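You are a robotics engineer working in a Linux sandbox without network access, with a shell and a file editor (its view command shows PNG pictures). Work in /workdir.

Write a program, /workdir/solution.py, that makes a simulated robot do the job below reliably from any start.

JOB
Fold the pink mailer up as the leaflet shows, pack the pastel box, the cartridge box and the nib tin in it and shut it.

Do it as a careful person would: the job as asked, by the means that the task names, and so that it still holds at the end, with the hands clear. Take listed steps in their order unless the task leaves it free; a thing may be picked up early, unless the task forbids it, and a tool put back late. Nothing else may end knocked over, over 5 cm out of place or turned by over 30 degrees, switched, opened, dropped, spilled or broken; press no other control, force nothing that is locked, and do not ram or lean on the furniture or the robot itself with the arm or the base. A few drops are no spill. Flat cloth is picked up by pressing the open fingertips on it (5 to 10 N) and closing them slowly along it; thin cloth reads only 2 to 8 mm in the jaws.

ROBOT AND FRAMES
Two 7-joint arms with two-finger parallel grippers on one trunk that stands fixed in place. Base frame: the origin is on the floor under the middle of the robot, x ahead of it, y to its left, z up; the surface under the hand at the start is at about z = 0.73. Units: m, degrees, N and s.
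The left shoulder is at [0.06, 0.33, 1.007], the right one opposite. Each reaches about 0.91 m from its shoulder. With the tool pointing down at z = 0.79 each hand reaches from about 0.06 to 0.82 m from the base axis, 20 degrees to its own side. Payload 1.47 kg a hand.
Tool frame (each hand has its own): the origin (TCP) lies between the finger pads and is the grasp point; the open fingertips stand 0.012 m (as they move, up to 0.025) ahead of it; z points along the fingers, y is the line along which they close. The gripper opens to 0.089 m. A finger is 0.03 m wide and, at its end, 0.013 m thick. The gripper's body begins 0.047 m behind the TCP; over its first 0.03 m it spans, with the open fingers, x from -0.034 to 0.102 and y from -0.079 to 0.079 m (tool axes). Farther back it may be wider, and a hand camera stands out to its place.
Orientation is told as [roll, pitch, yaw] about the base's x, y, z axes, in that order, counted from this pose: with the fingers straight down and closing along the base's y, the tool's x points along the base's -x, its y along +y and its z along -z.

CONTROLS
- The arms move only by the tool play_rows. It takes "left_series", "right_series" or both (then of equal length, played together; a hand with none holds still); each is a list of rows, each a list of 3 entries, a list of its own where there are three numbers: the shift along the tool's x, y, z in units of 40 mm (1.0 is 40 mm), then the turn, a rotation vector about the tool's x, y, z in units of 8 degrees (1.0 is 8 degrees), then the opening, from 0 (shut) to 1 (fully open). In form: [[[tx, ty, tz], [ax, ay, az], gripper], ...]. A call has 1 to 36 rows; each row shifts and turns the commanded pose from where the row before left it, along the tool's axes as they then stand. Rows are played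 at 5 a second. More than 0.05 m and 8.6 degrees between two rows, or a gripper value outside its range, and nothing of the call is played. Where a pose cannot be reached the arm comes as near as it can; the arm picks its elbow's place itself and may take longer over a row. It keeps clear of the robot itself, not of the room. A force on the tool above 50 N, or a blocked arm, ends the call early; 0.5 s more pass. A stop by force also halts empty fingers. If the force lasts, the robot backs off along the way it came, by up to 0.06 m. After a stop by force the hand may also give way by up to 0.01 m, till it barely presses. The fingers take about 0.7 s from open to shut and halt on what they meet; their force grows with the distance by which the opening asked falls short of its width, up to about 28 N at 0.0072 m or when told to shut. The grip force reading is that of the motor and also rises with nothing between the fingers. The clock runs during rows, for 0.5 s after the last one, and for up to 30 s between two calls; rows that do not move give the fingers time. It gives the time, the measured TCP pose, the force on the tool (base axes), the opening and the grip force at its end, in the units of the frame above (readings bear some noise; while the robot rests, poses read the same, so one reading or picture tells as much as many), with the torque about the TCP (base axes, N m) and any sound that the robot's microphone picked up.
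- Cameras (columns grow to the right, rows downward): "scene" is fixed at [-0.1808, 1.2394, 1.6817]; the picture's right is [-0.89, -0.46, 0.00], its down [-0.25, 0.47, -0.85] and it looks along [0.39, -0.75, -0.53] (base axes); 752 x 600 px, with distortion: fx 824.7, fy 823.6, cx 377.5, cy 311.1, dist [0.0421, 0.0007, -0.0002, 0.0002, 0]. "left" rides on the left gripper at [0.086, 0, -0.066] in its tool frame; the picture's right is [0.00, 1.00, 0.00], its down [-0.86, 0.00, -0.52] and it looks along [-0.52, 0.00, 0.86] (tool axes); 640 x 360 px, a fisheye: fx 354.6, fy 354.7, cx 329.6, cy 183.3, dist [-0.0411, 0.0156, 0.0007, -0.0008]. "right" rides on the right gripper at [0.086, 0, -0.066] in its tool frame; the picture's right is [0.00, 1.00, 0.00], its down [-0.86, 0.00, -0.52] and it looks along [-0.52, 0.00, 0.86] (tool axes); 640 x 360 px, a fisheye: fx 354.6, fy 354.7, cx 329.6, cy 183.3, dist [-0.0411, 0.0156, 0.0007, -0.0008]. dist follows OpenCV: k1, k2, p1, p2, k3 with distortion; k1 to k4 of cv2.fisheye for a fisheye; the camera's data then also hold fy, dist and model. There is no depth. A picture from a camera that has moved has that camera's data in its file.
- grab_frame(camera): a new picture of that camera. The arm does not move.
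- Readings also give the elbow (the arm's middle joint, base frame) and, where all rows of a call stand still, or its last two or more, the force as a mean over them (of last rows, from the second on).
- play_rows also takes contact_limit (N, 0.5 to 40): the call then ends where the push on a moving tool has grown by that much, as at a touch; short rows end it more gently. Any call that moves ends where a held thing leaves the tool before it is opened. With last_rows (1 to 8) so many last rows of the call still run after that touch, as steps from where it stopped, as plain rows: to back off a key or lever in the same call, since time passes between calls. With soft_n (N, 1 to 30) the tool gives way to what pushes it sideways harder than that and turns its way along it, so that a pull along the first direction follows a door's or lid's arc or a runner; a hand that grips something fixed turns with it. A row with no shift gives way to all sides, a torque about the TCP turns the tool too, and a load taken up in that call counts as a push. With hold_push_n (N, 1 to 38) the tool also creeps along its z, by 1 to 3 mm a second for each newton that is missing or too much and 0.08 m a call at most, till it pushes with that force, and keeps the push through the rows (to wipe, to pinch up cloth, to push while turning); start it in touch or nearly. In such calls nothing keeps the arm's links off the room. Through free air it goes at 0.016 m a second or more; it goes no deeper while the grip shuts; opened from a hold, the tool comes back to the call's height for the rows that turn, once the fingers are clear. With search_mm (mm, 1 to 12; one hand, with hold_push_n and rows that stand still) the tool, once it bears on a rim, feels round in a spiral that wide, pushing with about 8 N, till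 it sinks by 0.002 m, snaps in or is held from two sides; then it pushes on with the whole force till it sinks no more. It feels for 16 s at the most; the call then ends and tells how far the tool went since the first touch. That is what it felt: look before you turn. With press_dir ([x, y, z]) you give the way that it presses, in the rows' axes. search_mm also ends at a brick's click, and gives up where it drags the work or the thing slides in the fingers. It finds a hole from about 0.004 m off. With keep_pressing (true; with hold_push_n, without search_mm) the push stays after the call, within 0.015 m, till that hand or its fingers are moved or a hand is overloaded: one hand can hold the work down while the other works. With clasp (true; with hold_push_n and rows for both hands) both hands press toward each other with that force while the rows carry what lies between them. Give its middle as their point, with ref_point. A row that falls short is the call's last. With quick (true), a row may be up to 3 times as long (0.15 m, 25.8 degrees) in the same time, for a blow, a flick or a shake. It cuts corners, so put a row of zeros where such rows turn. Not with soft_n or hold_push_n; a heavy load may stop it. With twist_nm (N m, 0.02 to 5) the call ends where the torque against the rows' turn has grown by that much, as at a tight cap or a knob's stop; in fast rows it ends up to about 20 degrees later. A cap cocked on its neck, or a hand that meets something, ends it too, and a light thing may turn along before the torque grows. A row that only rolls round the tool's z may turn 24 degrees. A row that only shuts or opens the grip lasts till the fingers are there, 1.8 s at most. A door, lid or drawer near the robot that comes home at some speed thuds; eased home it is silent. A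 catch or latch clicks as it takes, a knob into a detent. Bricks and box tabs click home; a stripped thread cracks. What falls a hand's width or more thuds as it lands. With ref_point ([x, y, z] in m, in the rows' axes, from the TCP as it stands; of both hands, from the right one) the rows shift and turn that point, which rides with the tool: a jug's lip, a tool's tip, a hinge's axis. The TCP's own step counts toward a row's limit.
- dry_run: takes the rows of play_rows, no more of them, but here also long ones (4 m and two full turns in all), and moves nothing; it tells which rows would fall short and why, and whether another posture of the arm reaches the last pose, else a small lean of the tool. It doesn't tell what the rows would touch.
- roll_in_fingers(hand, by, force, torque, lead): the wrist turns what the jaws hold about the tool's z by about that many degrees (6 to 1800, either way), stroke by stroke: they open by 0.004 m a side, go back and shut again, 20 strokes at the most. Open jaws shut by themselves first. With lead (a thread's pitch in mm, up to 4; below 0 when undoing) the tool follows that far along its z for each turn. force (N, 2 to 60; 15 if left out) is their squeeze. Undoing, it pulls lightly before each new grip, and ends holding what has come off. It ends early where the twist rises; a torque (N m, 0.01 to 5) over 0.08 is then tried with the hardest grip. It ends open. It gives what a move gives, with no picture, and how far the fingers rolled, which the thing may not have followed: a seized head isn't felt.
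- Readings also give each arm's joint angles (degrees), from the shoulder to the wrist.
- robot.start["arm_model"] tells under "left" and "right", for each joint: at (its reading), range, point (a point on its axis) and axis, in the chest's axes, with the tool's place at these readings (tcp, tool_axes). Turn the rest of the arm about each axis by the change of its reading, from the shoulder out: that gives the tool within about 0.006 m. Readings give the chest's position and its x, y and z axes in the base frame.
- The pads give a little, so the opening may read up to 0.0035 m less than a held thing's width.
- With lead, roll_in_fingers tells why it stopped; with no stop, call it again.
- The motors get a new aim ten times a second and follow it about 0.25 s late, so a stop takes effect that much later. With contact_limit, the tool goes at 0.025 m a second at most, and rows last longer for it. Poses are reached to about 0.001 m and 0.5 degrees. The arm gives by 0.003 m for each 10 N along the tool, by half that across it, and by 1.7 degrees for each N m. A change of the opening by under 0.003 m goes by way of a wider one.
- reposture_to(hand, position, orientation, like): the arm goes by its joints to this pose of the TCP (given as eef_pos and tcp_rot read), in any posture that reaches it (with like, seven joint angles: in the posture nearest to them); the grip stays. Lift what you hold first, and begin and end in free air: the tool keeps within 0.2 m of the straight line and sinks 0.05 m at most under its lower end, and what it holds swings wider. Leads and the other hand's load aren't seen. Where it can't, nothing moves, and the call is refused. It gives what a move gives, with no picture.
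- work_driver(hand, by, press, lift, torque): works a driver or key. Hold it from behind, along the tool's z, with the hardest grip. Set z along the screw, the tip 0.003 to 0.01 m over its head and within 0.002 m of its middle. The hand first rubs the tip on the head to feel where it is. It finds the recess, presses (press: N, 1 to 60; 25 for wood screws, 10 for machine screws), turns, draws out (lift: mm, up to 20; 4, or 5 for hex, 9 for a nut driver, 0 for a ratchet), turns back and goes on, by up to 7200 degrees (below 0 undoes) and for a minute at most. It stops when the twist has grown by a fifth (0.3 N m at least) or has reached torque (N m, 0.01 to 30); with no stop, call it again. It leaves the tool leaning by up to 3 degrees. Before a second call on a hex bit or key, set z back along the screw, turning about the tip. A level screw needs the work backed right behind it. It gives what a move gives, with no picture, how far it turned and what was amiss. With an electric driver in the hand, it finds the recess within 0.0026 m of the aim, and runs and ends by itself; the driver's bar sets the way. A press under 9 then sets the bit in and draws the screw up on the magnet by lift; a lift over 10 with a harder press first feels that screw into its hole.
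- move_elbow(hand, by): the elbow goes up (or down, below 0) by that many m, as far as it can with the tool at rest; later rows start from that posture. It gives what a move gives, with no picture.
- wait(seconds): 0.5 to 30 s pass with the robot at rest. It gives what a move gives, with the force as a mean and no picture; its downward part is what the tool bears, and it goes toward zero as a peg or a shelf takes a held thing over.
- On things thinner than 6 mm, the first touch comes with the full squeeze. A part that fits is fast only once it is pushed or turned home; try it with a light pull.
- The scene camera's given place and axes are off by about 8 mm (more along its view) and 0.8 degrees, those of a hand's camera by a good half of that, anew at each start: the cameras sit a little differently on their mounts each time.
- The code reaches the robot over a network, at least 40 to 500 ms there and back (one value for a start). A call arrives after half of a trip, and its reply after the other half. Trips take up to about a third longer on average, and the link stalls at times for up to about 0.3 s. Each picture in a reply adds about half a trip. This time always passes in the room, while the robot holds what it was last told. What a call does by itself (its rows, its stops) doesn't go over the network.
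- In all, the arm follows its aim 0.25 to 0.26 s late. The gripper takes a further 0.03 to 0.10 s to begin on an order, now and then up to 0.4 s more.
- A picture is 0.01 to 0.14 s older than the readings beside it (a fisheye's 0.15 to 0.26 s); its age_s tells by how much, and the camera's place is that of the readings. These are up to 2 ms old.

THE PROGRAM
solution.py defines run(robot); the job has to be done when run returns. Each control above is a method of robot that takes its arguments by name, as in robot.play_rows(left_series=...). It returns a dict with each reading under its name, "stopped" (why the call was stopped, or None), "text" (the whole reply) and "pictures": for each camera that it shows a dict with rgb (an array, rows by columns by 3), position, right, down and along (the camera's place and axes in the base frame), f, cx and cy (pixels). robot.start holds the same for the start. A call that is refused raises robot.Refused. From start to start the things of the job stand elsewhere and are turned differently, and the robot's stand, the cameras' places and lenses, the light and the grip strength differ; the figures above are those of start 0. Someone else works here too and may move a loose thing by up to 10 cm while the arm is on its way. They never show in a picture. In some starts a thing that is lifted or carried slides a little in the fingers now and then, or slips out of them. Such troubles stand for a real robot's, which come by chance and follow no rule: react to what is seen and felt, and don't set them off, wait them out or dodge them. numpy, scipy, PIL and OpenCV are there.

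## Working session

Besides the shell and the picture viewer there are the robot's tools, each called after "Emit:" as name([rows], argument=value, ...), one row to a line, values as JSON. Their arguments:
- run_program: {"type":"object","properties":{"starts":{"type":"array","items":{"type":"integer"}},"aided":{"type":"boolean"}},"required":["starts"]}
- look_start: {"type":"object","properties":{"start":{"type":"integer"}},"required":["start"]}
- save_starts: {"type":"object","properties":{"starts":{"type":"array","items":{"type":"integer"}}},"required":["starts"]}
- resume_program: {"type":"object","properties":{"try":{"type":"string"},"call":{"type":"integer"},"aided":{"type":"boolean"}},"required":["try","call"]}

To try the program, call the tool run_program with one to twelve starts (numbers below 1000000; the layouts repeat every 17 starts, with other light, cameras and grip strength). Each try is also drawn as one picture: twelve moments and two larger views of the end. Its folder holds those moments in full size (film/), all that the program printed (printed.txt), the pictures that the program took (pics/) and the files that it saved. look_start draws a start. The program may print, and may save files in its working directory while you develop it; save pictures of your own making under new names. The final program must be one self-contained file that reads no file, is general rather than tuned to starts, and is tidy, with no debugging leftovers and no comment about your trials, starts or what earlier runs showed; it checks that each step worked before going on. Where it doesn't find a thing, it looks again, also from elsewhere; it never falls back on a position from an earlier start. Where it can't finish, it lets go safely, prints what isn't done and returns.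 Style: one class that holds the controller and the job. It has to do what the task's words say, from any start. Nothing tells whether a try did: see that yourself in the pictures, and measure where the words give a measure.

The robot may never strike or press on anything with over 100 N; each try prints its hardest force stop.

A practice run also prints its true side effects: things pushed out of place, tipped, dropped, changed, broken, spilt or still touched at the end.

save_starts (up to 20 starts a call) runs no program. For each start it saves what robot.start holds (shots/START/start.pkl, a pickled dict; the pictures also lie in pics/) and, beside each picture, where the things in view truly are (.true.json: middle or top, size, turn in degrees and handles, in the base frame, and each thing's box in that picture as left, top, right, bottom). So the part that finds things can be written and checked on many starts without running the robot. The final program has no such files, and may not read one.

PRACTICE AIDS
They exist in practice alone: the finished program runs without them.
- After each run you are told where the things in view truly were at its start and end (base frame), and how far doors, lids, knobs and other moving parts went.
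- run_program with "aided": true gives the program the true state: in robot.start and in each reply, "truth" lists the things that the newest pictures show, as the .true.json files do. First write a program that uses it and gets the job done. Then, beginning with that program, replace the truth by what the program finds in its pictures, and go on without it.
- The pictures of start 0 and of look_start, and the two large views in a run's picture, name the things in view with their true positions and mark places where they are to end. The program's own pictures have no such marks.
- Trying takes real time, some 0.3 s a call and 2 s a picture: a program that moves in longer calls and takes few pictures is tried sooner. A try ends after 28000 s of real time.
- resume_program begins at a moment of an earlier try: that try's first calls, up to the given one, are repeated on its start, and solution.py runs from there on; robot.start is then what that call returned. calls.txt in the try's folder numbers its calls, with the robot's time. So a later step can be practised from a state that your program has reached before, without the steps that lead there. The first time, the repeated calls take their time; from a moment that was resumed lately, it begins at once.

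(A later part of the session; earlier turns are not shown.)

Emit:
run_program(starts=[41,44,45,46,47,48,49,59], aided=true)

```text
start 41: the program ran to its end; ended at 963 s after 428 calls; force stops 0; side effects: none; picture: runs/129_start41/film.png
truly, at the start (base frame, m): pink mailer middle [0.437, -0.103, 0.731], turned 153.0 degrees; pastel box middle [0.569, 0.239, 0.739], turned -79.0 degrees; pink mailer inside top [0.435, -0.107, 0.733], turned 153.0 degrees; cartridge box middle [0.627, 0.059, 0.738], turned 164.0 degrees; nib tin middle [0.417, 0.169, 0.738], turned -126.0 degrees; pink mailer left back ear middle [0.498, -0.218, 0.731], turned to 0.0 degrees (shut 90.0, open 0.0); pink mailer left outer wall middle [0.541, -0.155, 0.731], turned to -0.0 degrees (shut 90.0, open 0.0); pink mailer left wall top middle [0.568, -0.169, 0.731], turned to -0.0 degrees (shut 90.0, open 0.0); pink mailer left inner wall middle [0.595, -0.182, 0.731], turned to -0.0 degrees (shut 90.0, open 0.0); pink mailer left lid wing middle [0.456, -0.282, 0.731], turned to 0.0 degrees (shut 90.0, open 0.0); pink mailer back wall middle [0.403, -0.172, 0.731], turned to -0.0 degrees (shut 90.0, open 0.0); pink mailer left front ear middle [0.565, -0.083, 0.731], turned to -0.0 degrees (shut 90.0, open 0.0); pink mailer lid middle [0.369, -0.239, 0.731], turned to -0.0 degrees (shut 90.0, open 0.0); yellow art marker cap middle [0.378, 0.286, 0.74], turned 102.0 degrees; pink mailer front wall middle [0.471, -0.035, 0.731], turned to 0.0 degrees (shut 90.0, open 0.0); teal art marker cap middle [0.47, 0.289, 0.74], turned 82.0 degrees
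truly, at the end (base frame, m): pink mailer middle [0.495, -0.023, 0.731], turned -89.0 degrees; pastel box middle [0.494, 0.025, 0.742], turned -178.0 degrees; pink mailer inside top [0.499, -0.023, 0.733], turned -89.0 degrees; cartridge box middle [0.494, -0.074, 0.741], turned -178.0 degrees; nib tin middle [0.49, -0.029, 0.741], turned 2.0 degrees; pink mailer lid middle [0.497, -0.023, 0.797], turned to 76.3 degrees (shut 90.0, open 0.0); pink mailer tuck flap middle [0.45, -0.024, 0.783], turned to 101.3 degrees (shut 90.0, open 0.0); pink mailer left wall top middle [0.493, 0.062, 0.787], turned to 78.6 degrees (shut 90.0, open 0.0); pink mailer left lid wing middle [0.491, 0.052, 0.777], turned to 94.5 degrees (shut 90.0, open 0.0); pink mailer front wall middle [0.447, -0.024, 0.759], turned to 90.9 degrees (shut 90.0, open 0.0); pink mailer left front ear middle [0.466, 0.061, 0.757], turned to 89.4 degrees (shut 90.0, open 0.0); pink mailer left outer wall middle [0.493, 0.065, 0.759], turned to 89.6 degrees (shut 90.0, open 0.0); pink mailer right lid wing middle [0.494, -0.099, 0.777], turned to 94.4 degrees (shut 90.0, open 0.0); pink mailer right wall top middle [0.497, -0.109, 0.787], turned to 83.2 degrees (shut 90.0, open 0.0); pink mailer back wall middle [0.544, -0.022, 0.759], turned to 91.3 degrees (shut 90.0, open 0.0); pink mailer right inner wall middle [0.497, -0.105, 0.761], turned to 96.0 degrees (shut 90.0, open 0.0)
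truly, parts that move: pink mailer left back ear turns from 90 (shut) to 0 (open) degrees: 0 at the start, -38.4 to 147.9 on the way, 89.4 at the end; pink mailer left outer wall turns from 90 (shut) to 0 (open) degrees: -0 at the start, -14.3 to 90.6 on the way, 89.6 at the end; pink mailer left wall top turns from 90 (shut) to 0 (open) degrees: -0 at the start, -0.2 to 83.3 on the way, 78.6 at the end; pink mailer left inner wall turns from 90 (shut) to 0 (open) degrees: -0 at the start, -0 to 123.9 on the way, 100.5 at the end; pink mailer left lid wing turns from 90 (shut) to 0 (open) degrees: 0 at the start, 0 to 172 on the way, 94.5 at the end; pink mailer back wall turns from 90 (shut) to 0 (open) degrees: -0 at the start, -0 to 92.8 on the way, 91.3 at the end; pink mailer left front ear turns from 90 (shut) to 0 (open) degrees: -0 at the start, -42.3 to 171.1 on the way, 89.4 at the end; pink mailer lid turns from 90 (shut) to 0 (open) degrees: -0 at the start, -5.1 to 76.6 on the way, 76.3 at the end
DONE 10

start 44: the program ran to its end; ended at 912 s after 417 calls; force stops 0; side effects: none; picture: runs/129_start44/film.png
truly, at the start (base frame, m): pink mailer middle [0.561, -0.242, 0.731], turned -81.0 degrees; pastel box middle [0.435, -0.066, 0.739], turned 110.0 degrees; pink mailer inside top [0.565, -0.241, 0.733], turned -81.0 degrees; cartridge box middle [0.487, 0.033, 0.738], turned 105.0 degrees; nib tin middle [0.597, 0.026, 0.738], turned 0.0 degrees; yellow art marker cap middle [0.478, 0.136, 0.74], turned 102.0 degrees; pink mailer front wall middle [0.486, -0.254, 0.731], turned to 0.0 degrees (shut 90.0, open 0.0); blue art marker cap middle [0.457, 0.186, 0.74], turned 102.0 degrees; pink mailer right front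 ear middle [0.504, -0.359, 0.731], turned to -0.0 degrees (shut 90.0, open 0.0); pink mailer left front ear middle [0.47, -0.149, 0.731], turned to -0.0 degrees (shut 90.0, open 0.0); teal art marker cap middle [0.57, 0.139, 0.74], turned 82.0 degrees; red art marker cap middle [0.467, 0.247, 0.74], turned 87.0 degrees; pink mailer left inner wall middle [0.533, -0.068, 0.731], turned to -0.0 degrees (shut 90.0, open 0.0); pink mailer left wall top middle [0.537, -0.097, 0.731], turned to -0.0 degrees (shut 90.0, open 0.0); orange art marker cap middle [0.586, 0.191, 0.74], turned 89.0 degrees; pink mailer right outer wall middle [0.58, -0.357, 0.731], turned to -0.0 degrees (shut 90.0, open 0.0)
truly, at the end (base frame, m): pink mailer middle [0.486, -0.132, 0.731], turned -86.0 degrees; pastel box middle [0.478, -0.086, 0.742], turned -173.0 degrees; pink mailer inside top [0.49, -0.132, 0.733], turned -86.0 degrees; cartridge box middle [0.492, -0.181, 0.741], turned 5.0 degrees; nib tin middle [0.48, -0.139, 0.741], turned 5.0 degrees; pink mailer lid middle [0.487, -0.132, 0.784], turned to 91.2 degrees (shut 90.0, open 0.0); pink mailer left wall top middle [0.48, -0.047, 0.787], turned to 77.3 degrees (shut 90.0, open 0.0); pink mailer front wall middle [0.437, -0.136, 0.759], turned to 89.1 degrees (shut 90.0, open 0.0); pink mailer tuck flap middle [0.44, -0.136, 0.758], turned to 88.3 degrees (shut 90.0, open 0.0); pink mailer left lid wing middle [0.482, -0.057, 0.765], turned to 94.2 degrees (shut 90.0, open 0.0); pink mailer left inner wall middle [0.48, -0.051, 0.761], turned to 101.8 degrees (shut 90.0, open 0.0); pink mailer left front ear middle [0.452, -0.049, 0.758], turned to 89.4 degrees (shut 90.0, open 0.0); pink mailer left outer wall middle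 [0.48, -0.044, 0.759], turned to 89.6 degrees (shut 90.0, open 0.0); pink mailer right wall top middle [0.493, -0.217, 0.787], turned to 81.2 degrees (shut 90.0, open 0.0); pink mailer back wall middle [0.535, -0.129, 0.759], turned to 91.4 degrees (shut 90.0, open 0.0); pink mailer right lid wing middle [0.493, -0.207, 0.765], turned to 94.5 degrees (shut 90.0, open 0.0)
truly, parts that move: pink mailer front wall turns from 90 (shut) to 0 (open) degrees: 0 at the start, -0.1 to 148.1 on the way, 89.1 at the end; pink mailer right front ear turns from 90 (shut) to 0 (open) degrees: -0 at the start, -34 to 171.7 on the way, 89.4 at the end; pink mailer left front ear turns from 90 (shut) to 0 (open) degrees: -0 at the start, -34 to 171.6 on the way, 89.4 at the end; pink mailer left inner wall turns from 90 (shut) to 0 (open) degrees: -0 at the start, -0 to 125 on the way, 101.8 at the end; pink mailer left wall top turns from 90 (shut) to 0 (open) degrees: -0 at the start, -0.4 to 81.8 on the way, 77.3 at the end; pink mailer right outer wall turns from 90 (shut) to 0 (open) degrees: -0 at the start, -0 to 90.5 on the way, 89.5 at the end; pink mailer left outer wall turns from 90 (shut) to 0 (open) degrees: -0 at the start, -13.8 to 90.6 on the way, 89.6 at the end; pink mailer back wall turns from 90 (shut) to 0 (open) degrees: -0 at the start, -0 to 91.4 on the way, 91.4 at the end
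DONE 10

start 45: the program ran to its end; ended at 908 s after 427 calls; force stops 0; side effects: none; picture: runs/129_start45/film.png
truly, at the start (base frame, m): pink mailer middle [0.565, -0.285, 0.731], turned -150.0 degrees; pastel box middle [0.51, 0.045, 0.739], turned -164.0 degrees; pink mailer inside top [0.567, -0.288, 0.733], turned -150.0 degrees; cartridge box middle [0.517, -0.088, 0.738], turned -128.0 degrees; nib tin middle [0.68, 0.137, 0.738], turned 74.0 degrees; pink mailer right wall top middle [0.438, -0.359, 0.731], turned to -0.0 degrees (shut 90.0, open 0.0); pink mailer right outer wall middle [0.465, -0.343, 0.731], turned to -0.0 degrees (shut 90.0, open 0.0); pink mailer right inner wall middle [0.412, -0.374, 0.731], turned to -0.0 degrees (shut 90.0, open 0.0); pink mailer right front ear middle [0.435, -0.274, 0.731], turned to -0.0 degrees (shut 90.0, open 0.0); pink mailer right back ear middle [0.511, -0.403, 0.731], turned to 0.0 degrees (shut 90.0, open 0.0); pink mailer front wall middle [0.526, -0.219, 0.731], turned to 0.0 degrees (shut 90.0, open 0.0); yellow art marker cap middle [0.478, 0.186, 0.74], turned 102.0 degrees; blue art marker cap middle [0.457, 0.236, 0.74], turned 102.0 degrees; pink mailer back wall middle [0.603, -0.351, 0.731], turned to -0.0 degrees (shut 90.0, open 0.0); pink mailer right lid wing middle [0.558, -0.465, 0.731], turned to 0.0 degrees (shut 90.0, open 0.0); album spacer middle [0.432, -0.545, 0.747], turned -90.0 degrees
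truly, at the end (base frame, m): pink mailer middle [0.465, -0.083, 0.731], turned -90.0 degrees; pastel box middle [0.464, -0.036, 0.742], turned -176.0 degrees; pink mailer inside top [0.469, -0.083, 0.733], turned -90.0 degrees; cartridge box middle [0.461, -0.133, 0.741], turned 177.0 degrees; nib tin middle [0.46, -0.087, 0.741], turned -1.0 degrees; pink mailer lid middle [0.466, -0.083, 0.784], turned to 91.4 degrees (shut 90.0, open 0.0); pink mailer left wall top middle [0.465, 0.002, 0.787], turned to 79.9 degrees (shut 90.0, open 0.0); pink mailer front wall middle [0.416, -0.083, 0.759], turned to 89.1 degrees (shut 90.0, open 0.0); pink mailer tuck flap middle [0.419, -0.083, 0.758], turned to 88.1 degrees (shut 90.0, open 0.0); pink mailer left lid wing middle [0.466, -0.007, 0.764], turned to 93.6 degrees (shut 90.0, open 0.0); pink mailer left front ear middle [0.437, 0.002, 0.758], turned to 89.4 degrees (shut 90.0, open 0.0); pink mailer left inner wall middle [0.465, -0.002, 0.761], turned to 99.3 degrees (shut 90.0, open 0.0); pink mailer left outer wall middle [0.465, 0.005, 0.759], turned to 89.6 degrees (shut 90.0, open 0.0); pink mailer right wall top middle [0.466, -0.168, 0.787], turned to 79.1 degrees (shut 90.0, open 0.0); pink mailer back wall middle [0.514, -0.083, 0.759], turned to 91.4 degrees (shut 90.0, open 0.0); pink mailer right lid wing middle [0.467, -0.159, 0.764], turned to 94.1 degrees (shut 90.0, open 0.0)
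truly, parts that move: pink mailer right wall top turns from 90 (shut) to 0 (open) degrees: -0 at the start, -0 to 82 on the way, 79.1 at the end; pink mailer right outer wall turns from 90 (shut) to 0 (open) degrees: -0 at the start, -0 to 90.5 on the way, 89.6 at the end; pink mailer right inner wall turns from 90 (shut) to 0 (open) degrees: -0 at the start, -0 to 123.3 on the way, 100 at the end; pink mailer right front ear turns from 90 (shut) to 0 (open) degrees: -0 at the start, -27 to 171.7 on the way, 89.4 at the end; pink mailer right back ear turns from 90 (shut) to 0 (open) degrees: 0 at the start, -38.1 to 146.4 on the way, 89.4 at the end; pink mailer front wall turns from 90 (shut) to 0 (open) degrees: 0 at the start, -0.1 to 145.9 on the way, 89.1 at the end; pink mailer back wall turns from 90 (shut) to 0 (open) degrees: -0 at the start, -0 to 92.8 on the way, 91.4 at the end; pink mailer right lid wing turns from 90 (shut) to 0 (open) degrees: 0 at the start, 0 to 172 on the way, 94.1 at the end
DONE 10

start 46: the program ran to its end; ended at 901 s after 420 calls; force stops 0; side effects: none; picture: runs/129_start46/film.png
truly, at the start (base frame, m): pink mailer middle [0.452, -0.256, 0.731], turned -102.0 degrees; pastel box middle [0.571, 0.018, 0.739], turned -86.0 degrees; pink mailer inside top [0.456, -0.257, 0.733], turned -102.0 degrees; cartridge box middle [0.664, -0.066, 0.738], turned 124.0 degrees; nib tin middle [0.645, 0.114, 0.738], turned -45.0 degrees; pink mailer right back ear middle [0.503, -0.376, 0.731], turned to 0.0 degrees (shut 90.0, open 0.0); pink mailer right wall top middle [0.421, -0.4, 0.731], turned to -0.0 degrees (shut 90.0, open 0.0); pink mailer right outer wall middle [0.427, -0.369, 0.731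], turned to -0.0 degrees (shut 90.0, open 0.0); pink mailer right inner wall middle [0.414, -0.429, 0.731], turned to -0.0 degrees (shut 90.0, open 0.0); pink mailer right lid wing middle [0.58, -0.383, 0.731], turned to 0.0 degrees (shut 90.0, open 0.0); pink mailer right front ear middle [0.356, -0.344, 0.731], turned to -0.0 degrees (shut 90.0, open 0.0); yellow art marker cap middle [0.429, 0.135, 0.74], turned 102.0 degrees; pink mailer back wall middle [0.527, -0.272, 0.731], turned to -0.0 degrees (shut 90.0, open 0.0); album spacer middle [0.47, -0.595, 0.747], turned -90.0 degrees; album spacer middle [0.514, -0.595, 0.747], turned -90.0 degrees; album spacer middle [0.426, -0.595, 0.747], turned -90.0 degrees
truly, at the end (base frame, m): pink mailer middle [0.486, -0.127, 0.731], turned -90.0 degrees; pastel box middle [0.486, -0.08, 0.742], turned 177.0 degrees; pink mailer inside top [0.49, -0.127, 0.733], turned -90.0 degrees; cartridge box middle [0.486, -0.176, 0.741], turned -179.0 degrees; nib tin middle [0.48, -0.128, 0.741], turned 0.0 degrees; pink mailer lid middle [0.487, -0.127, 0.797], turned to 76.3 degrees (shut 90.0, open 0.0); pink mailer tuck flap middle [0.44, -0.127, 0.783], turned to 101.3 degrees (shut 90.0, open 0.0); pink mailer left wall top middle [0.485, -0.042, 0.787], turned to 77.9 degrees (shut 90.0, open 0.0); pink mailer left lid wing middle [0.482, -0.051, 0.777], turned to 94.4 degrees (shut 90.0, open 0.0); pink mailer front wall middle [0.437, -0.127, 0.759], turned to 90.8 degrees (shut 90.0, open 0.0); pink mailer left front ear middle [0.458, -0.042, 0.757], turned to 89.4 degrees (shut 90.0, open 0.0); pink mailer left outer wall middle [0.485, -0.038, 0.759], turned to 89.6 degrees (shut 90.0, open 0.0); pink mailer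 right lid wing middle [0.483, -0.202, 0.777], turned to 94.2 degrees (shut 90.0, open 0.0); pink mailer right wall top middle [0.486, -0.212, 0.787], turned to 80.3 degrees (shut 90.0, open 0.0); pink mailer back wall middle [0.534, -0.126, 0.759], turned to 91.4 degrees (shut 90.0, open 0.0); pink mailer right inner wall middle [0.486, -0.208, 0.761], turned to 98.8 degrees (shut 90.0, open 0.0)
truly, parts that move: pink mailer right back ear turns from 90 (shut) to 0 (open) degrees: 0 at the start, -39.1 to 145.5 on the way, 89.4 at the end; pink mailer right wall top turns from 90 (shut) to 0 (open) degrees: -0 at the start, -0 to 83.5 on the way, 80.3 at the end; pink mailer right outer wall turns from 90 (shut) to 0 (open) degrees: -0 at the start, -0 to 90.5 on the way, 89.6 at the end; pink mailer right inner wall turns from 90 (shut) to 0 (open) degrees: -0 at the start, -0 to 122.2 on the way, 98.8 at the end; pink mailer right lid wing turns from 90 (shut) to 0 (open) degrees: 0 at the start, 0 to 172 on the way, 94.2 at the end; pink mailer right front ear turns from 90 (shut) to 0 (open) degrees: -0 at the start, -38.8 to 170.2 on the way, 89.4 at the end; pink mailer back wall turns from 90 (shut) to 0 (open) degrees: -0 at the start, -0 to 91.4 on the way, 91.4 at the end; pink mailer front wall turns from 90 (shut) to 0 (open) degrees: 0 at the start, -0.1 to 149.2 on the way, 90.8 at the end
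DONE 10

start 47: the program ran to its end; ended at 950 s after 409 calls; force stops 0; side effects: none; picture: runs/129_start47/film.png
truly, at the start (base frame, m): pink mailer middle [0.56, -0.286, 0.731], turned -166.0 degrees; pastel box middle [0.414, -0.02, 0.739], turned -45.0 degrees; pink mailer inside top [0.561, -0.29, 0.733], turned -166.0 degrees; cartridge box middle [0.725, 0.02, 0.738], turned -134.0 degrees; nib tin middle [0.526, 0.037, 0.738], turned -84.0 degrees; yellow art marker cap middle [0.429, 0.185, 0.74], turned 102.0 degrees; teal art marker cap middle [0.52, 0.189, 0.74], turned 82.0 degrees; blue art marker cap middle [0.407, 0.236, 0.74], turned 102.0 degrees; orange art marker cap middle [0.536, 0.241, 0.74], turned 89.0 degrees; red art marker cap middle [0.417, 0.297, 0.74], turned 87.0 degrees; purple art marker cap middle [0.53, 0.292, 0.74], turned 98.0 degrees; pink mailer right wall top middle [0.418, -0.321, 0.731], turned to -0.0 degrees (shut 90.0, open 0.0); pink mailer right outer wall middle [0.448, -0.314, 0.731], turned to -0.0 degrees (shut 90.0, open 0.0); pink mailer right inner wall middle [0.389, -0.328, 0.731], turned to -0.0 degrees (shut 90.0, open 0.0); pink mailer right back ear middle [0.475, -0.384, 0.731], turned to 0.0 degrees (shut 90.0, open 0.0); pink mailer right front ear middle [0.439, -0.238, 0.731], turned to -0.0 degrees (shut 90.0, open 0.0)
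truly, at the end (base frame, m): pink mailer middle [0.497, -0.065, 0.731], turned -90.0 degrees; pastel box middle [0.491, -0.055, 0.742], turned 4.0 degrees; pink mailer inside top [0.501, -0.065, 0.733], turned -90.0 degrees; cartridge box middle [0.492, -0.1, 0.741], turned 4.0 degrees; nib tin middle [0.617, 0.193, 0.738], turned 90.0 degrees; pink mailer right wall top middle [0.497, -0.15, 0.787], turned to 81.2 degrees (shut 90.0, open 0.0); pink mailer right outer wall middle [0.497, -0.153, 0.759], turned to 89.5 degrees (shut 90.0, open 0.0); pink mailer right inner wall middle [0.497, -0.146, 0.761], turned to 98.0 degrees (shut 90.0, open 0.0); pink mailer right front ear middle [0.468, -0.15, 0.759], turned to 89.4 degrees (shut 90.0, open 0.0); pink mailer right back ear middle [0.528, -0.15, 0.76], turned to 89.3 degrees (shut 90.0, open 0.0); pink mailer tuck flap middle [0.542, -0.065, 0.893], turned to 64.7 degrees (shut 90.0, open 0.0); pink mailer right lid wing middle [0.538, -0.14, 0.836], turned to 94.5 degrees (shut 90.0, open 0.0); pink mailer front wall middle [0.447, -0.065, 0.759], turned to 87.3 degrees (shut 90.0, open 0.0); pink mailer back wall middle [0.55, -0.065, 0.759], turned to 83.1 degrees (shut 90.0, open 0.0); pink mailer lid middle [0.558, -0.065, 0.833], turned to 1.1 degrees (shut 90.0, open 0.0); pink mailer left lid wing middle [0.538, 0.011, 0.836], turned to 94.4 degrees (shut 90.0, open 0.0)
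truly, parts that move: pink mailer right wall top turns from 90 (shut) to 0 (open) degrees: -0 at the start, -0 to 85.2 on the way, 81.2 at the end; pink mailer right outer wall turns from 90 (shut) to 0 (open) degrees: -0 at the start, -0 to 90.6 on the way, 89.5 at the end; pink mailer right inner wall turns from 90 (shut) to 0 (open) degrees: -0 at the start, -0 to 124 on the way, 98 at the end; pink mailer right back ear turns from 90 (shut) to 0 (open) degrees: 0 at the start, -39.6 to 148.2 on the way, 89.3 at the end; pink mailer right front ear turns from 90 (shut) to 0 (open) degrees: -0 at the start, -27.9 to 169.8 on the way, 89.4 at the end; pink mailer right lid wing turns from 90 (shut) to 0 (open) degrees: 0 at the start, 0 to 172 on the way, 94.5 at the end; pink mailer back wall turns from 90 (shut) to 0 (open) degrees: -0 at the start, -0.2 to 92.8 on the way, 83.1 at the end; pink mailer front wall turns from 90 (shut) to 0 (open) degrees: 0 at the start, -0.1 to 146.8 on the way, 87.3 at the end
FAILED packing RuntimeError('the cartridge box would not slide aside')

start 48: the program ran to its end; ended at 1014 s after 413 calls; force stops 0; side effects: none; picture: runs/129_start48/film.png
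truly, at the start (base frame, m): pink mailer middle [0.468, -0.264, 0.731], turned -63.0 degrees; pastel box middle [0.477, 0.057, 0.739], turned -98.0 degrees; pink mailer inside top [0.471, -0.262, 0.733], turned -63.0 degrees; cartridge box middle [0.57, -0.007, 0.738], turned 43.0 degrees; nib tin middle [0.672, -0.023, 0.738], turned -162.0 degrees; yellow art marker cap middle [0.428, 0.186, 0.74], turned 102.0 degrees; teal art marker cap middle [0.52, 0.189, 0.74], turned 82.0 degrees; pink mailer left inner wall middle [0.388, -0.106, 0.731], turned to -0.0 degrees (shut 90.0, open 0.0); pink mailer left back ear middle [0.487, -0.135, 0.731], turned to 0.0 degrees (shut 90.0, open 0.0); pink mailer left lid wing middle [0.559, -0.109, 0.731], turned to 0.0 degrees (shut 90.0, open 0.0); pink mailer left wall top middle [0.401, -0.133, 0.731], turned to -0.0 degrees (shut 90.0, open 0.0); blue art marker cap middle [0.407, 0.236, 0.74], turned 102.0 degrees; orange art marker cap middle [0.536, 0.241, 0.74], turned 89.0 degrees; pink mailer left outer wall middle [0.415, -0.16, 0.731], turned to -0.0 degrees (shut 90.0, open 0.0); pink mailer front wall middle [0.4, -0.298, 0.731], turned to 0.0 degrees (shut 90.0, open 0.0); pink mailer left front ear middle [0.353, -0.203, 0.731], turned to -0.0 degrees (shut 90.0, open 0.0)
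truly, at the end (base frame, m): pink mailer middle [0.494, -0.081, 0.731], turned -91.0 degrees; pastel box middle [0.496, -0.033, 0.742], turned 176.0 degrees; pink mailer inside top [0.498, -0.081, 0.733], turned -91.0 degrees; cartridge box middle [0.49, -0.129, 0.741], turned 0.0 degrees; nib tin middle [0.489, -0.083, 0.741], turned 179.0 degrees; pink mailer lid middle [0.495, -0.081, 0.797], turned to 76.2 degrees (shut 90.0, open 0.0); pink mailer tuck flap middle [0.448, -0.081, 0.783], turned to 101.3 degrees (shut 90.0, open 0.0); pink mailer left wall top middle [0.494, 0.004, 0.787], turned to 80.4 degrees (shut 90.0, open 0.0); pink mailer left lid wing middle [0.491, -0.006, 0.777], turned to 95.1 degrees (shut 90.0, open 0.0); pink mailer front wall middle [0.445, -0.081, 0.759], turned to 90.8 degrees (shut 90.0, open 0.0); pink mailer left inner wall middle [0.494, 0.0, 0.761], turned to 98.8 degrees (shut 90.0, open 0.0); pink mailer left front ear middle [0.467, 0.004, 0.757], turned to 89.4 degrees (shut 90.0, open 0.0); pink mailer left outer wall middle [0.494, 0.008, 0.759], turned to 89.6 degrees (shut 90.0, open 0.0); pink mailer right lid wing middle [0.49, -0.156, 0.777], turned to 95.0 degrees (shut 90.0, open 0.0); pink mailer right wall top middle [0.493, -0.166, 0.787], turned to 82.5 degrees (shut 90.0, open 0.0); pink mailer back wall middle [0.542, -0.081, 0.759], turned to 91.3 degrees (shut 90.0, open 0.0)
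truly, parts that move: pink mailer left inner wall turns from 90 (shut) to 0 (open) degrees: -0 at the start, -0 to 122.2 on the way, 98.8 at the end; pink mailer left back ear turns from 90 (shut) to 0 (open) degrees: 0 at the start, -36.5 to 145.8 on the way, 89.4 at the end; pink mailer left lid wing turns from 90 (shut) to 0 (open) degrees: 0 at the start, 0 to 172 on the way, 95.1 at the end; pink mailer left wall top turns from 90 (shut) to 0 (open) degrees: -0 at the start, -0.3 to 84.3 on the way, 80.4 at the end; pink mailer left outer wall turns from 90 (shut) to 0 (open) degrees: -0 at the start, -11 to 90.5 on the way, 89.6 at the end; pink mailer front wall turns from 90 (shut) to 0 (open) degrees: 0 at the start, -0.1 to 146.7 on the way, 90.8 at the end; pink mailer left front ear turns from 90 (shut) to 0 (open) degrees: -0 at the start, -27.9 to 170.8 on the way, 89.4 at the end; pink mailer right front ear turns from 90 (shut) to 0 (open) degrees: -0 at the start, -27.9 to 171.4 on the way, 89.4 at the end
DONE 10

start 49: the program ran to its end; ended at 964 s after 454 calls; force stops 1, the hardest at 50 N; side effects: none; picture: runs/129_start49/film.png
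truly, at the start (base frame, m): pink mailer middle [0.474, -0.134, 0.731], turned -18.0 degrees; pastel box middle [0.407, 0.253, 0.739], turned 125.0 degrees; pink mailer inside top [0.475, -0.13, 0.733], turned -18.0 degrees; cartridge box middle [0.408, 0.164, 0.738], turned -15.0 degrees; nib tin middle [0.527, 0.145, 0.738], turned -148.0 degrees; pink mailer right front ear middle [0.552, -0.238, 0.731], turned to -0.0 degrees (shut 90.0, open 0.0); pink mailer right wall top middle [0.614, -0.179, 0.731], turned to -0.0 degrees (shut 90.0, open 0.0); pink mailer right inner wall middle [0.642, -0.188, 0.731], turned to -0.0 degrees (shut 90.0, open 0.0); pink mailer right outer wall middle [0.584, -0.169, 0.731], turned to -0.0 degrees (shut 90.0, open 0.0); album spacer middle [0.514, -0.395, 0.747], turned -90.0 degrees; yellow art marker cap middle [0.428, 0.336, 0.74], turned 102.0 degrees; pink mailer right back ear middle [0.598, -0.095, 0.731], turned to 0.0 degrees (shut 90.0, open 0.0); pink mailer front wall middle [0.451, -0.206, 0.731], turned to 0.0 degrees (shut 90.0, open 0.0); pink mailer left lid wing middle [0.428, 0.04, 0.731], turned to 0.0 degrees (shut 90.0, open 0.0); pink mailer tuck flap middle [0.542, 0.078, 0.731], turned to -0.0 degrees (shut 90.0, open 0.0); album spacer middle [0.47, -0.395, 0.747], turned -90.0 degrees
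truly, at the end (base frame, m): pink mailer middle [0.493, -0.022, 0.731], turned -92.0 degrees; pastel box middle [0.498, 0.024, 0.742], turned -11.0 degrees; pink mailer inside top [0.497, -0.022, 0.733], turned -92.0 degrees; cartridge box middle [0.49, -0.069, 0.741], turned -2.0 degrees; nib tin middle [0.487, -0.027, 0.741], turned 178.0 degrees; pink mailer lid middle [0.493, -0.022, 0.784], turned to 91.3 degrees (shut 90.0, open 0.0); pink mailer left wall top middle [0.496, 0.064, 0.787], turned to 78.4 degrees (shut 90.0, open 0.0); pink mailer front wall middle [0.443, -0.02, 0.759], turned to 89.0 degrees (shut 90.0, open 0.0); pink mailer tuck flap middle [0.446, -0.02, 0.758], turned to 88.2 degrees (shut 90.0, open 0.0); pink mailer left lid wing middle [0.497, 0.056, 0.764], turned to 88.9 degrees (shut 90.0, open 0.0); pink mailer left inner wall middle [0.496, 0.06, 0.761], turned to 100.7 degrees (shut 90.0, open 0.0); pink mailer left front ear middle [0.468, 0.065, 0.758], turned to 89.4 degrees (shut 90.0, open 0.0); pink mailer left outer wall middle [0.496, 0.067, 0.759], turned to 89.6 degrees (shut 90.0, open 0.0); pink mailer right wall top middle [0.49, -0.107, 0.787], turned to 78.7 degrees (shut 90.0, open 0.0); pink mailer back wall middle [0.541, -0.023, 0.759], turned to 91.4 degrees (shut 90.0, open 0.0); pink mailer right lid wing middle [0.491, -0.097, 0.764], turned to 94.0 degrees (shut 90.0, open 0.0)
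truly, parts that move: pink mailer right front ear turns from 90 (shut) to 0 (open) degrees: -0 at the start, -28.8 to 172 on the way, 89.4 at the end; pink mailer right wall top turns from 90 (shut) to 0 (open) degrees: -0 at the start, -0 to 81.6 on the way, 78.7 at the end; pink mailer right inner wall turns from 90 (shut) to 0 (open) degrees: -0 at the start, -0 to 121.9 on the way, 100.4 at the end; pink mailer right outer wall turns from 90 (shut) to 0 (open) degrees: -0 at the start, -0 to 90.5 on the way, 89.6 at the end; pink mailer right back ear turns from 90 (shut) to 0 (open) degrees: 0 at the start, -39 to 145.7 on the way, 89.4 at the end; pink mailer front wall turns from 90 (shut) to 0 (open) degrees: 0 at the start, -0.1 to 147 on the way, 89 at the end; pink mailer left lid wing turns from 90 (shut) to 0 (open) degrees: 0 at the start, -0.1 to 172 on the way, 88.9 at the end; pink mailer tuck flap turns from 90 (shut) to 0 (open) degrees: -0 at the start, -0 to 112.3 on the way, 88.2 at the end
DONE 10

start 59: the program ran to its end; ended at 855 s after 346 calls; force stops 0; side effects: post box right side is still touched; post box right roll is still touched; picture: runs/129_start59/film.png
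truly, at the start (base frame, m): pink mailer middle [0.353, -0.044, 0.731], turned -135.0 degrees; pastel box middle [0.279, 0.113, 0.739], turned 153.0 degrees; pink mailer inside top [0.356, -0.047, 0.733], turned -135.0 degrees; cartridge box middle [0.433, 0.189, 0.738], turned 19.0 degrees; nib tin middle [0.573, 0.104, 0.738], turned 36.0 degrees; pink mailer back wall middle [0.407, -0.098, 0.731], turned to -0.0 degrees (shut 90.0, open 0.0); pink mailer lid middle [0.46, -0.151, 0.731], turned to -0.0 degrees (shut 90.0, open 0.0); pink mailer left lid wing middle [0.529, -0.083, 0.731], turned to 0.0 degrees (shut 90.0, open 0.0); pink mailer left back ear middle [0.481, -0.022, 0.731], turned to 0.0 degrees (shut 90.0, open 0.0); orange art marker cap middle [0.436, 0.391, 0.74], turned 89.0 degrees; teal art marker cap middle [0.42, 0.339, 0.74], turned 82.0 degrees; pink mailer tuck flap middle [0.51, -0.201, 0.731], turned to -0.0 degrees (shut 90.0, open 0.0); pink mailer left outer wall middle [0.435, 0.038, 0.731], turned to -0.0 degrees (shut 90.0, open 0.0); pink mailer right lid wing middle [0.392, -0.22, 0.731], turned to 0.0 degrees (shut 90.0, open 0.0); purple art marker cap middle [0.43, 0.442, 0.74], turned 98.0 degrees; pink mailer right back ear middle [0.331, -0.172, 0.731], turned to 0.0 degrees (shut 90.0, open 0.0)
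truly, at the end (base frame, m): pink mailer middle [0.49, -0.023, 0.731], turned -88.0 degrees; pastel box middle [0.485, 0.026, 0.742], turned -174.0 degrees; pink mailer inside top [0.494, -0.023, 0.733], turned -88.0 degrees; cartridge box middle [0.485, -0.072, 0.741], turned -3.0 degrees; nib tin middle [0.619, 0.237, 0.738], turned 90.0 degrees; pink mailer right wall top middle [0.493, -0.108, 0.787], turned to 83.5 degrees (shut 90.0, open 0.0); pink mailer right outer wall middle [0.493, -0.111, 0.759], turned to 89.5 degrees (shut 90.0, open 0.0); pink mailer right inner wall middle [0.493, -0.104, 0.761], turned to 95.7 degrees (shut 90.0, open 0.0); pink mailer right front ear middle [0.462, -0.109, 0.76], turned to 89.4 degrees (shut 90.0, open 0.0); pink mailer right lid wing middle [0.53, -0.097, 0.836], turned to 94.8 degrees (shut 90.0, open 0.0); pink mailer tuck flap middle [0.533, -0.021, 0.896], turned to 55.2 degrees (shut 90.0, open 0.0); pink mailer lid middle [0.547, -0.021, 0.834], turned to -1.3 degrees (shut 90.0, open 0.0); pink mailer front wall middle [0.438, -0.025, 0.758], turned to 82.7 degrees (shut 90.0, open 0.0); pink mailer back wall middle [0.541, -0.021, 0.759], turned to 86.2 degrees (shut 90.0, open 0.0); pink mailer left lid wing middle [0.525, 0.054, 0.836], turned to 94.5 degrees (shut 90.0, open 0.0); pink mailer left wall top middle [0.487, 0.062, 0.787], turned to 80.6 degrees (shut 90.0, open 0.0)
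truly, parts that move: pink mailer back wall turns from 90 (shut) to 0 (open) degrees: -0 at the start, -0 to 92.9 on the way, 86.2 at the end; pink mailer lid turns from 90 (shut) to 0 (open) degrees: -0 at the start, -4.6 to 3.8 on the way, -1.3 at the end; pink mailer left lid wing turns from 90 (shut) to 0 (open) degrees: 0 at the start, 0 to 172 on the way, 94.5 at the end; pink mailer left back ear turns from 90 (shut) to 0 (open) degrees: 0 at the start, -38.1 to 145.2 on the way, 89.4 at the end; pink mailer tuck flap turns from 90 (shut) to 0 (open) degrees: -0 at the start, -0 to 110.8 on the way, 55.2 at the end; pink mailer left outer wall turns from 90 (shut) to 0 (open) degrees: -0 at the start, -14.8 to 90.5 on the way, 89.5 at the end; pink mailer right lid wing turns from 90 (shut) to 0 (open) degrees: 0 at the start, -0.4 to 172 on the way, 94.8 at the end; pink mailer right back ear turns from 90 (shut) to 0 (open) degrees: 0 at the start, -39.6 to 147.4 on the way, 89.4 at the end
FAILED packing RuntimeError('the cartridge box is no longer to be seen in the mailer')
```

```bash
cd /workdir; ls; wc -l job.py dev.py; cat lg.sh; ls runs | tail -20
```

```text
__pycache__
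aims
cam.py
core.py
dev.py
geo0.py
grip.py
job.py
job_v1.py
job_v2.py
job_v3.py
job_v4.py
job_v5.py
kin.py
lg.sh
lib.py
mont.py
off.py
pics
push.py
runs
rv.py
shots
sim.py
solution.py
st.py
start0
t0.py
t1.py
t2.py
t3.py
t4.py
t5.py
v
 1384 job.py
  115 dev.py
 1499 total
#!/bin/bash
# lg.sh RUNDIR [all]
f=$(ls -d /workdir/runs/$1*)
for d in $f; do echo "== $d"; if [ -z "$2" ]; then grep -v "^  " $d/log.txt | grep -v "let_go.*left the tool" | cut -c1-250; else cut -c1-230 $d/log.txt | sed -e 's/ el=[0-9]*//' | awk "/$2/,/${3:-ZZZ}/"; fi; done
125_start3
126_start16
126_start3
127_start16
127_start3
127_start5
128_start35
128_start36
128_start38
128_start40
128_start42
128_start43
129_start41
129_start44
129_start45
129_start46
129_start47
129_start48
129_start49
129_start59
```

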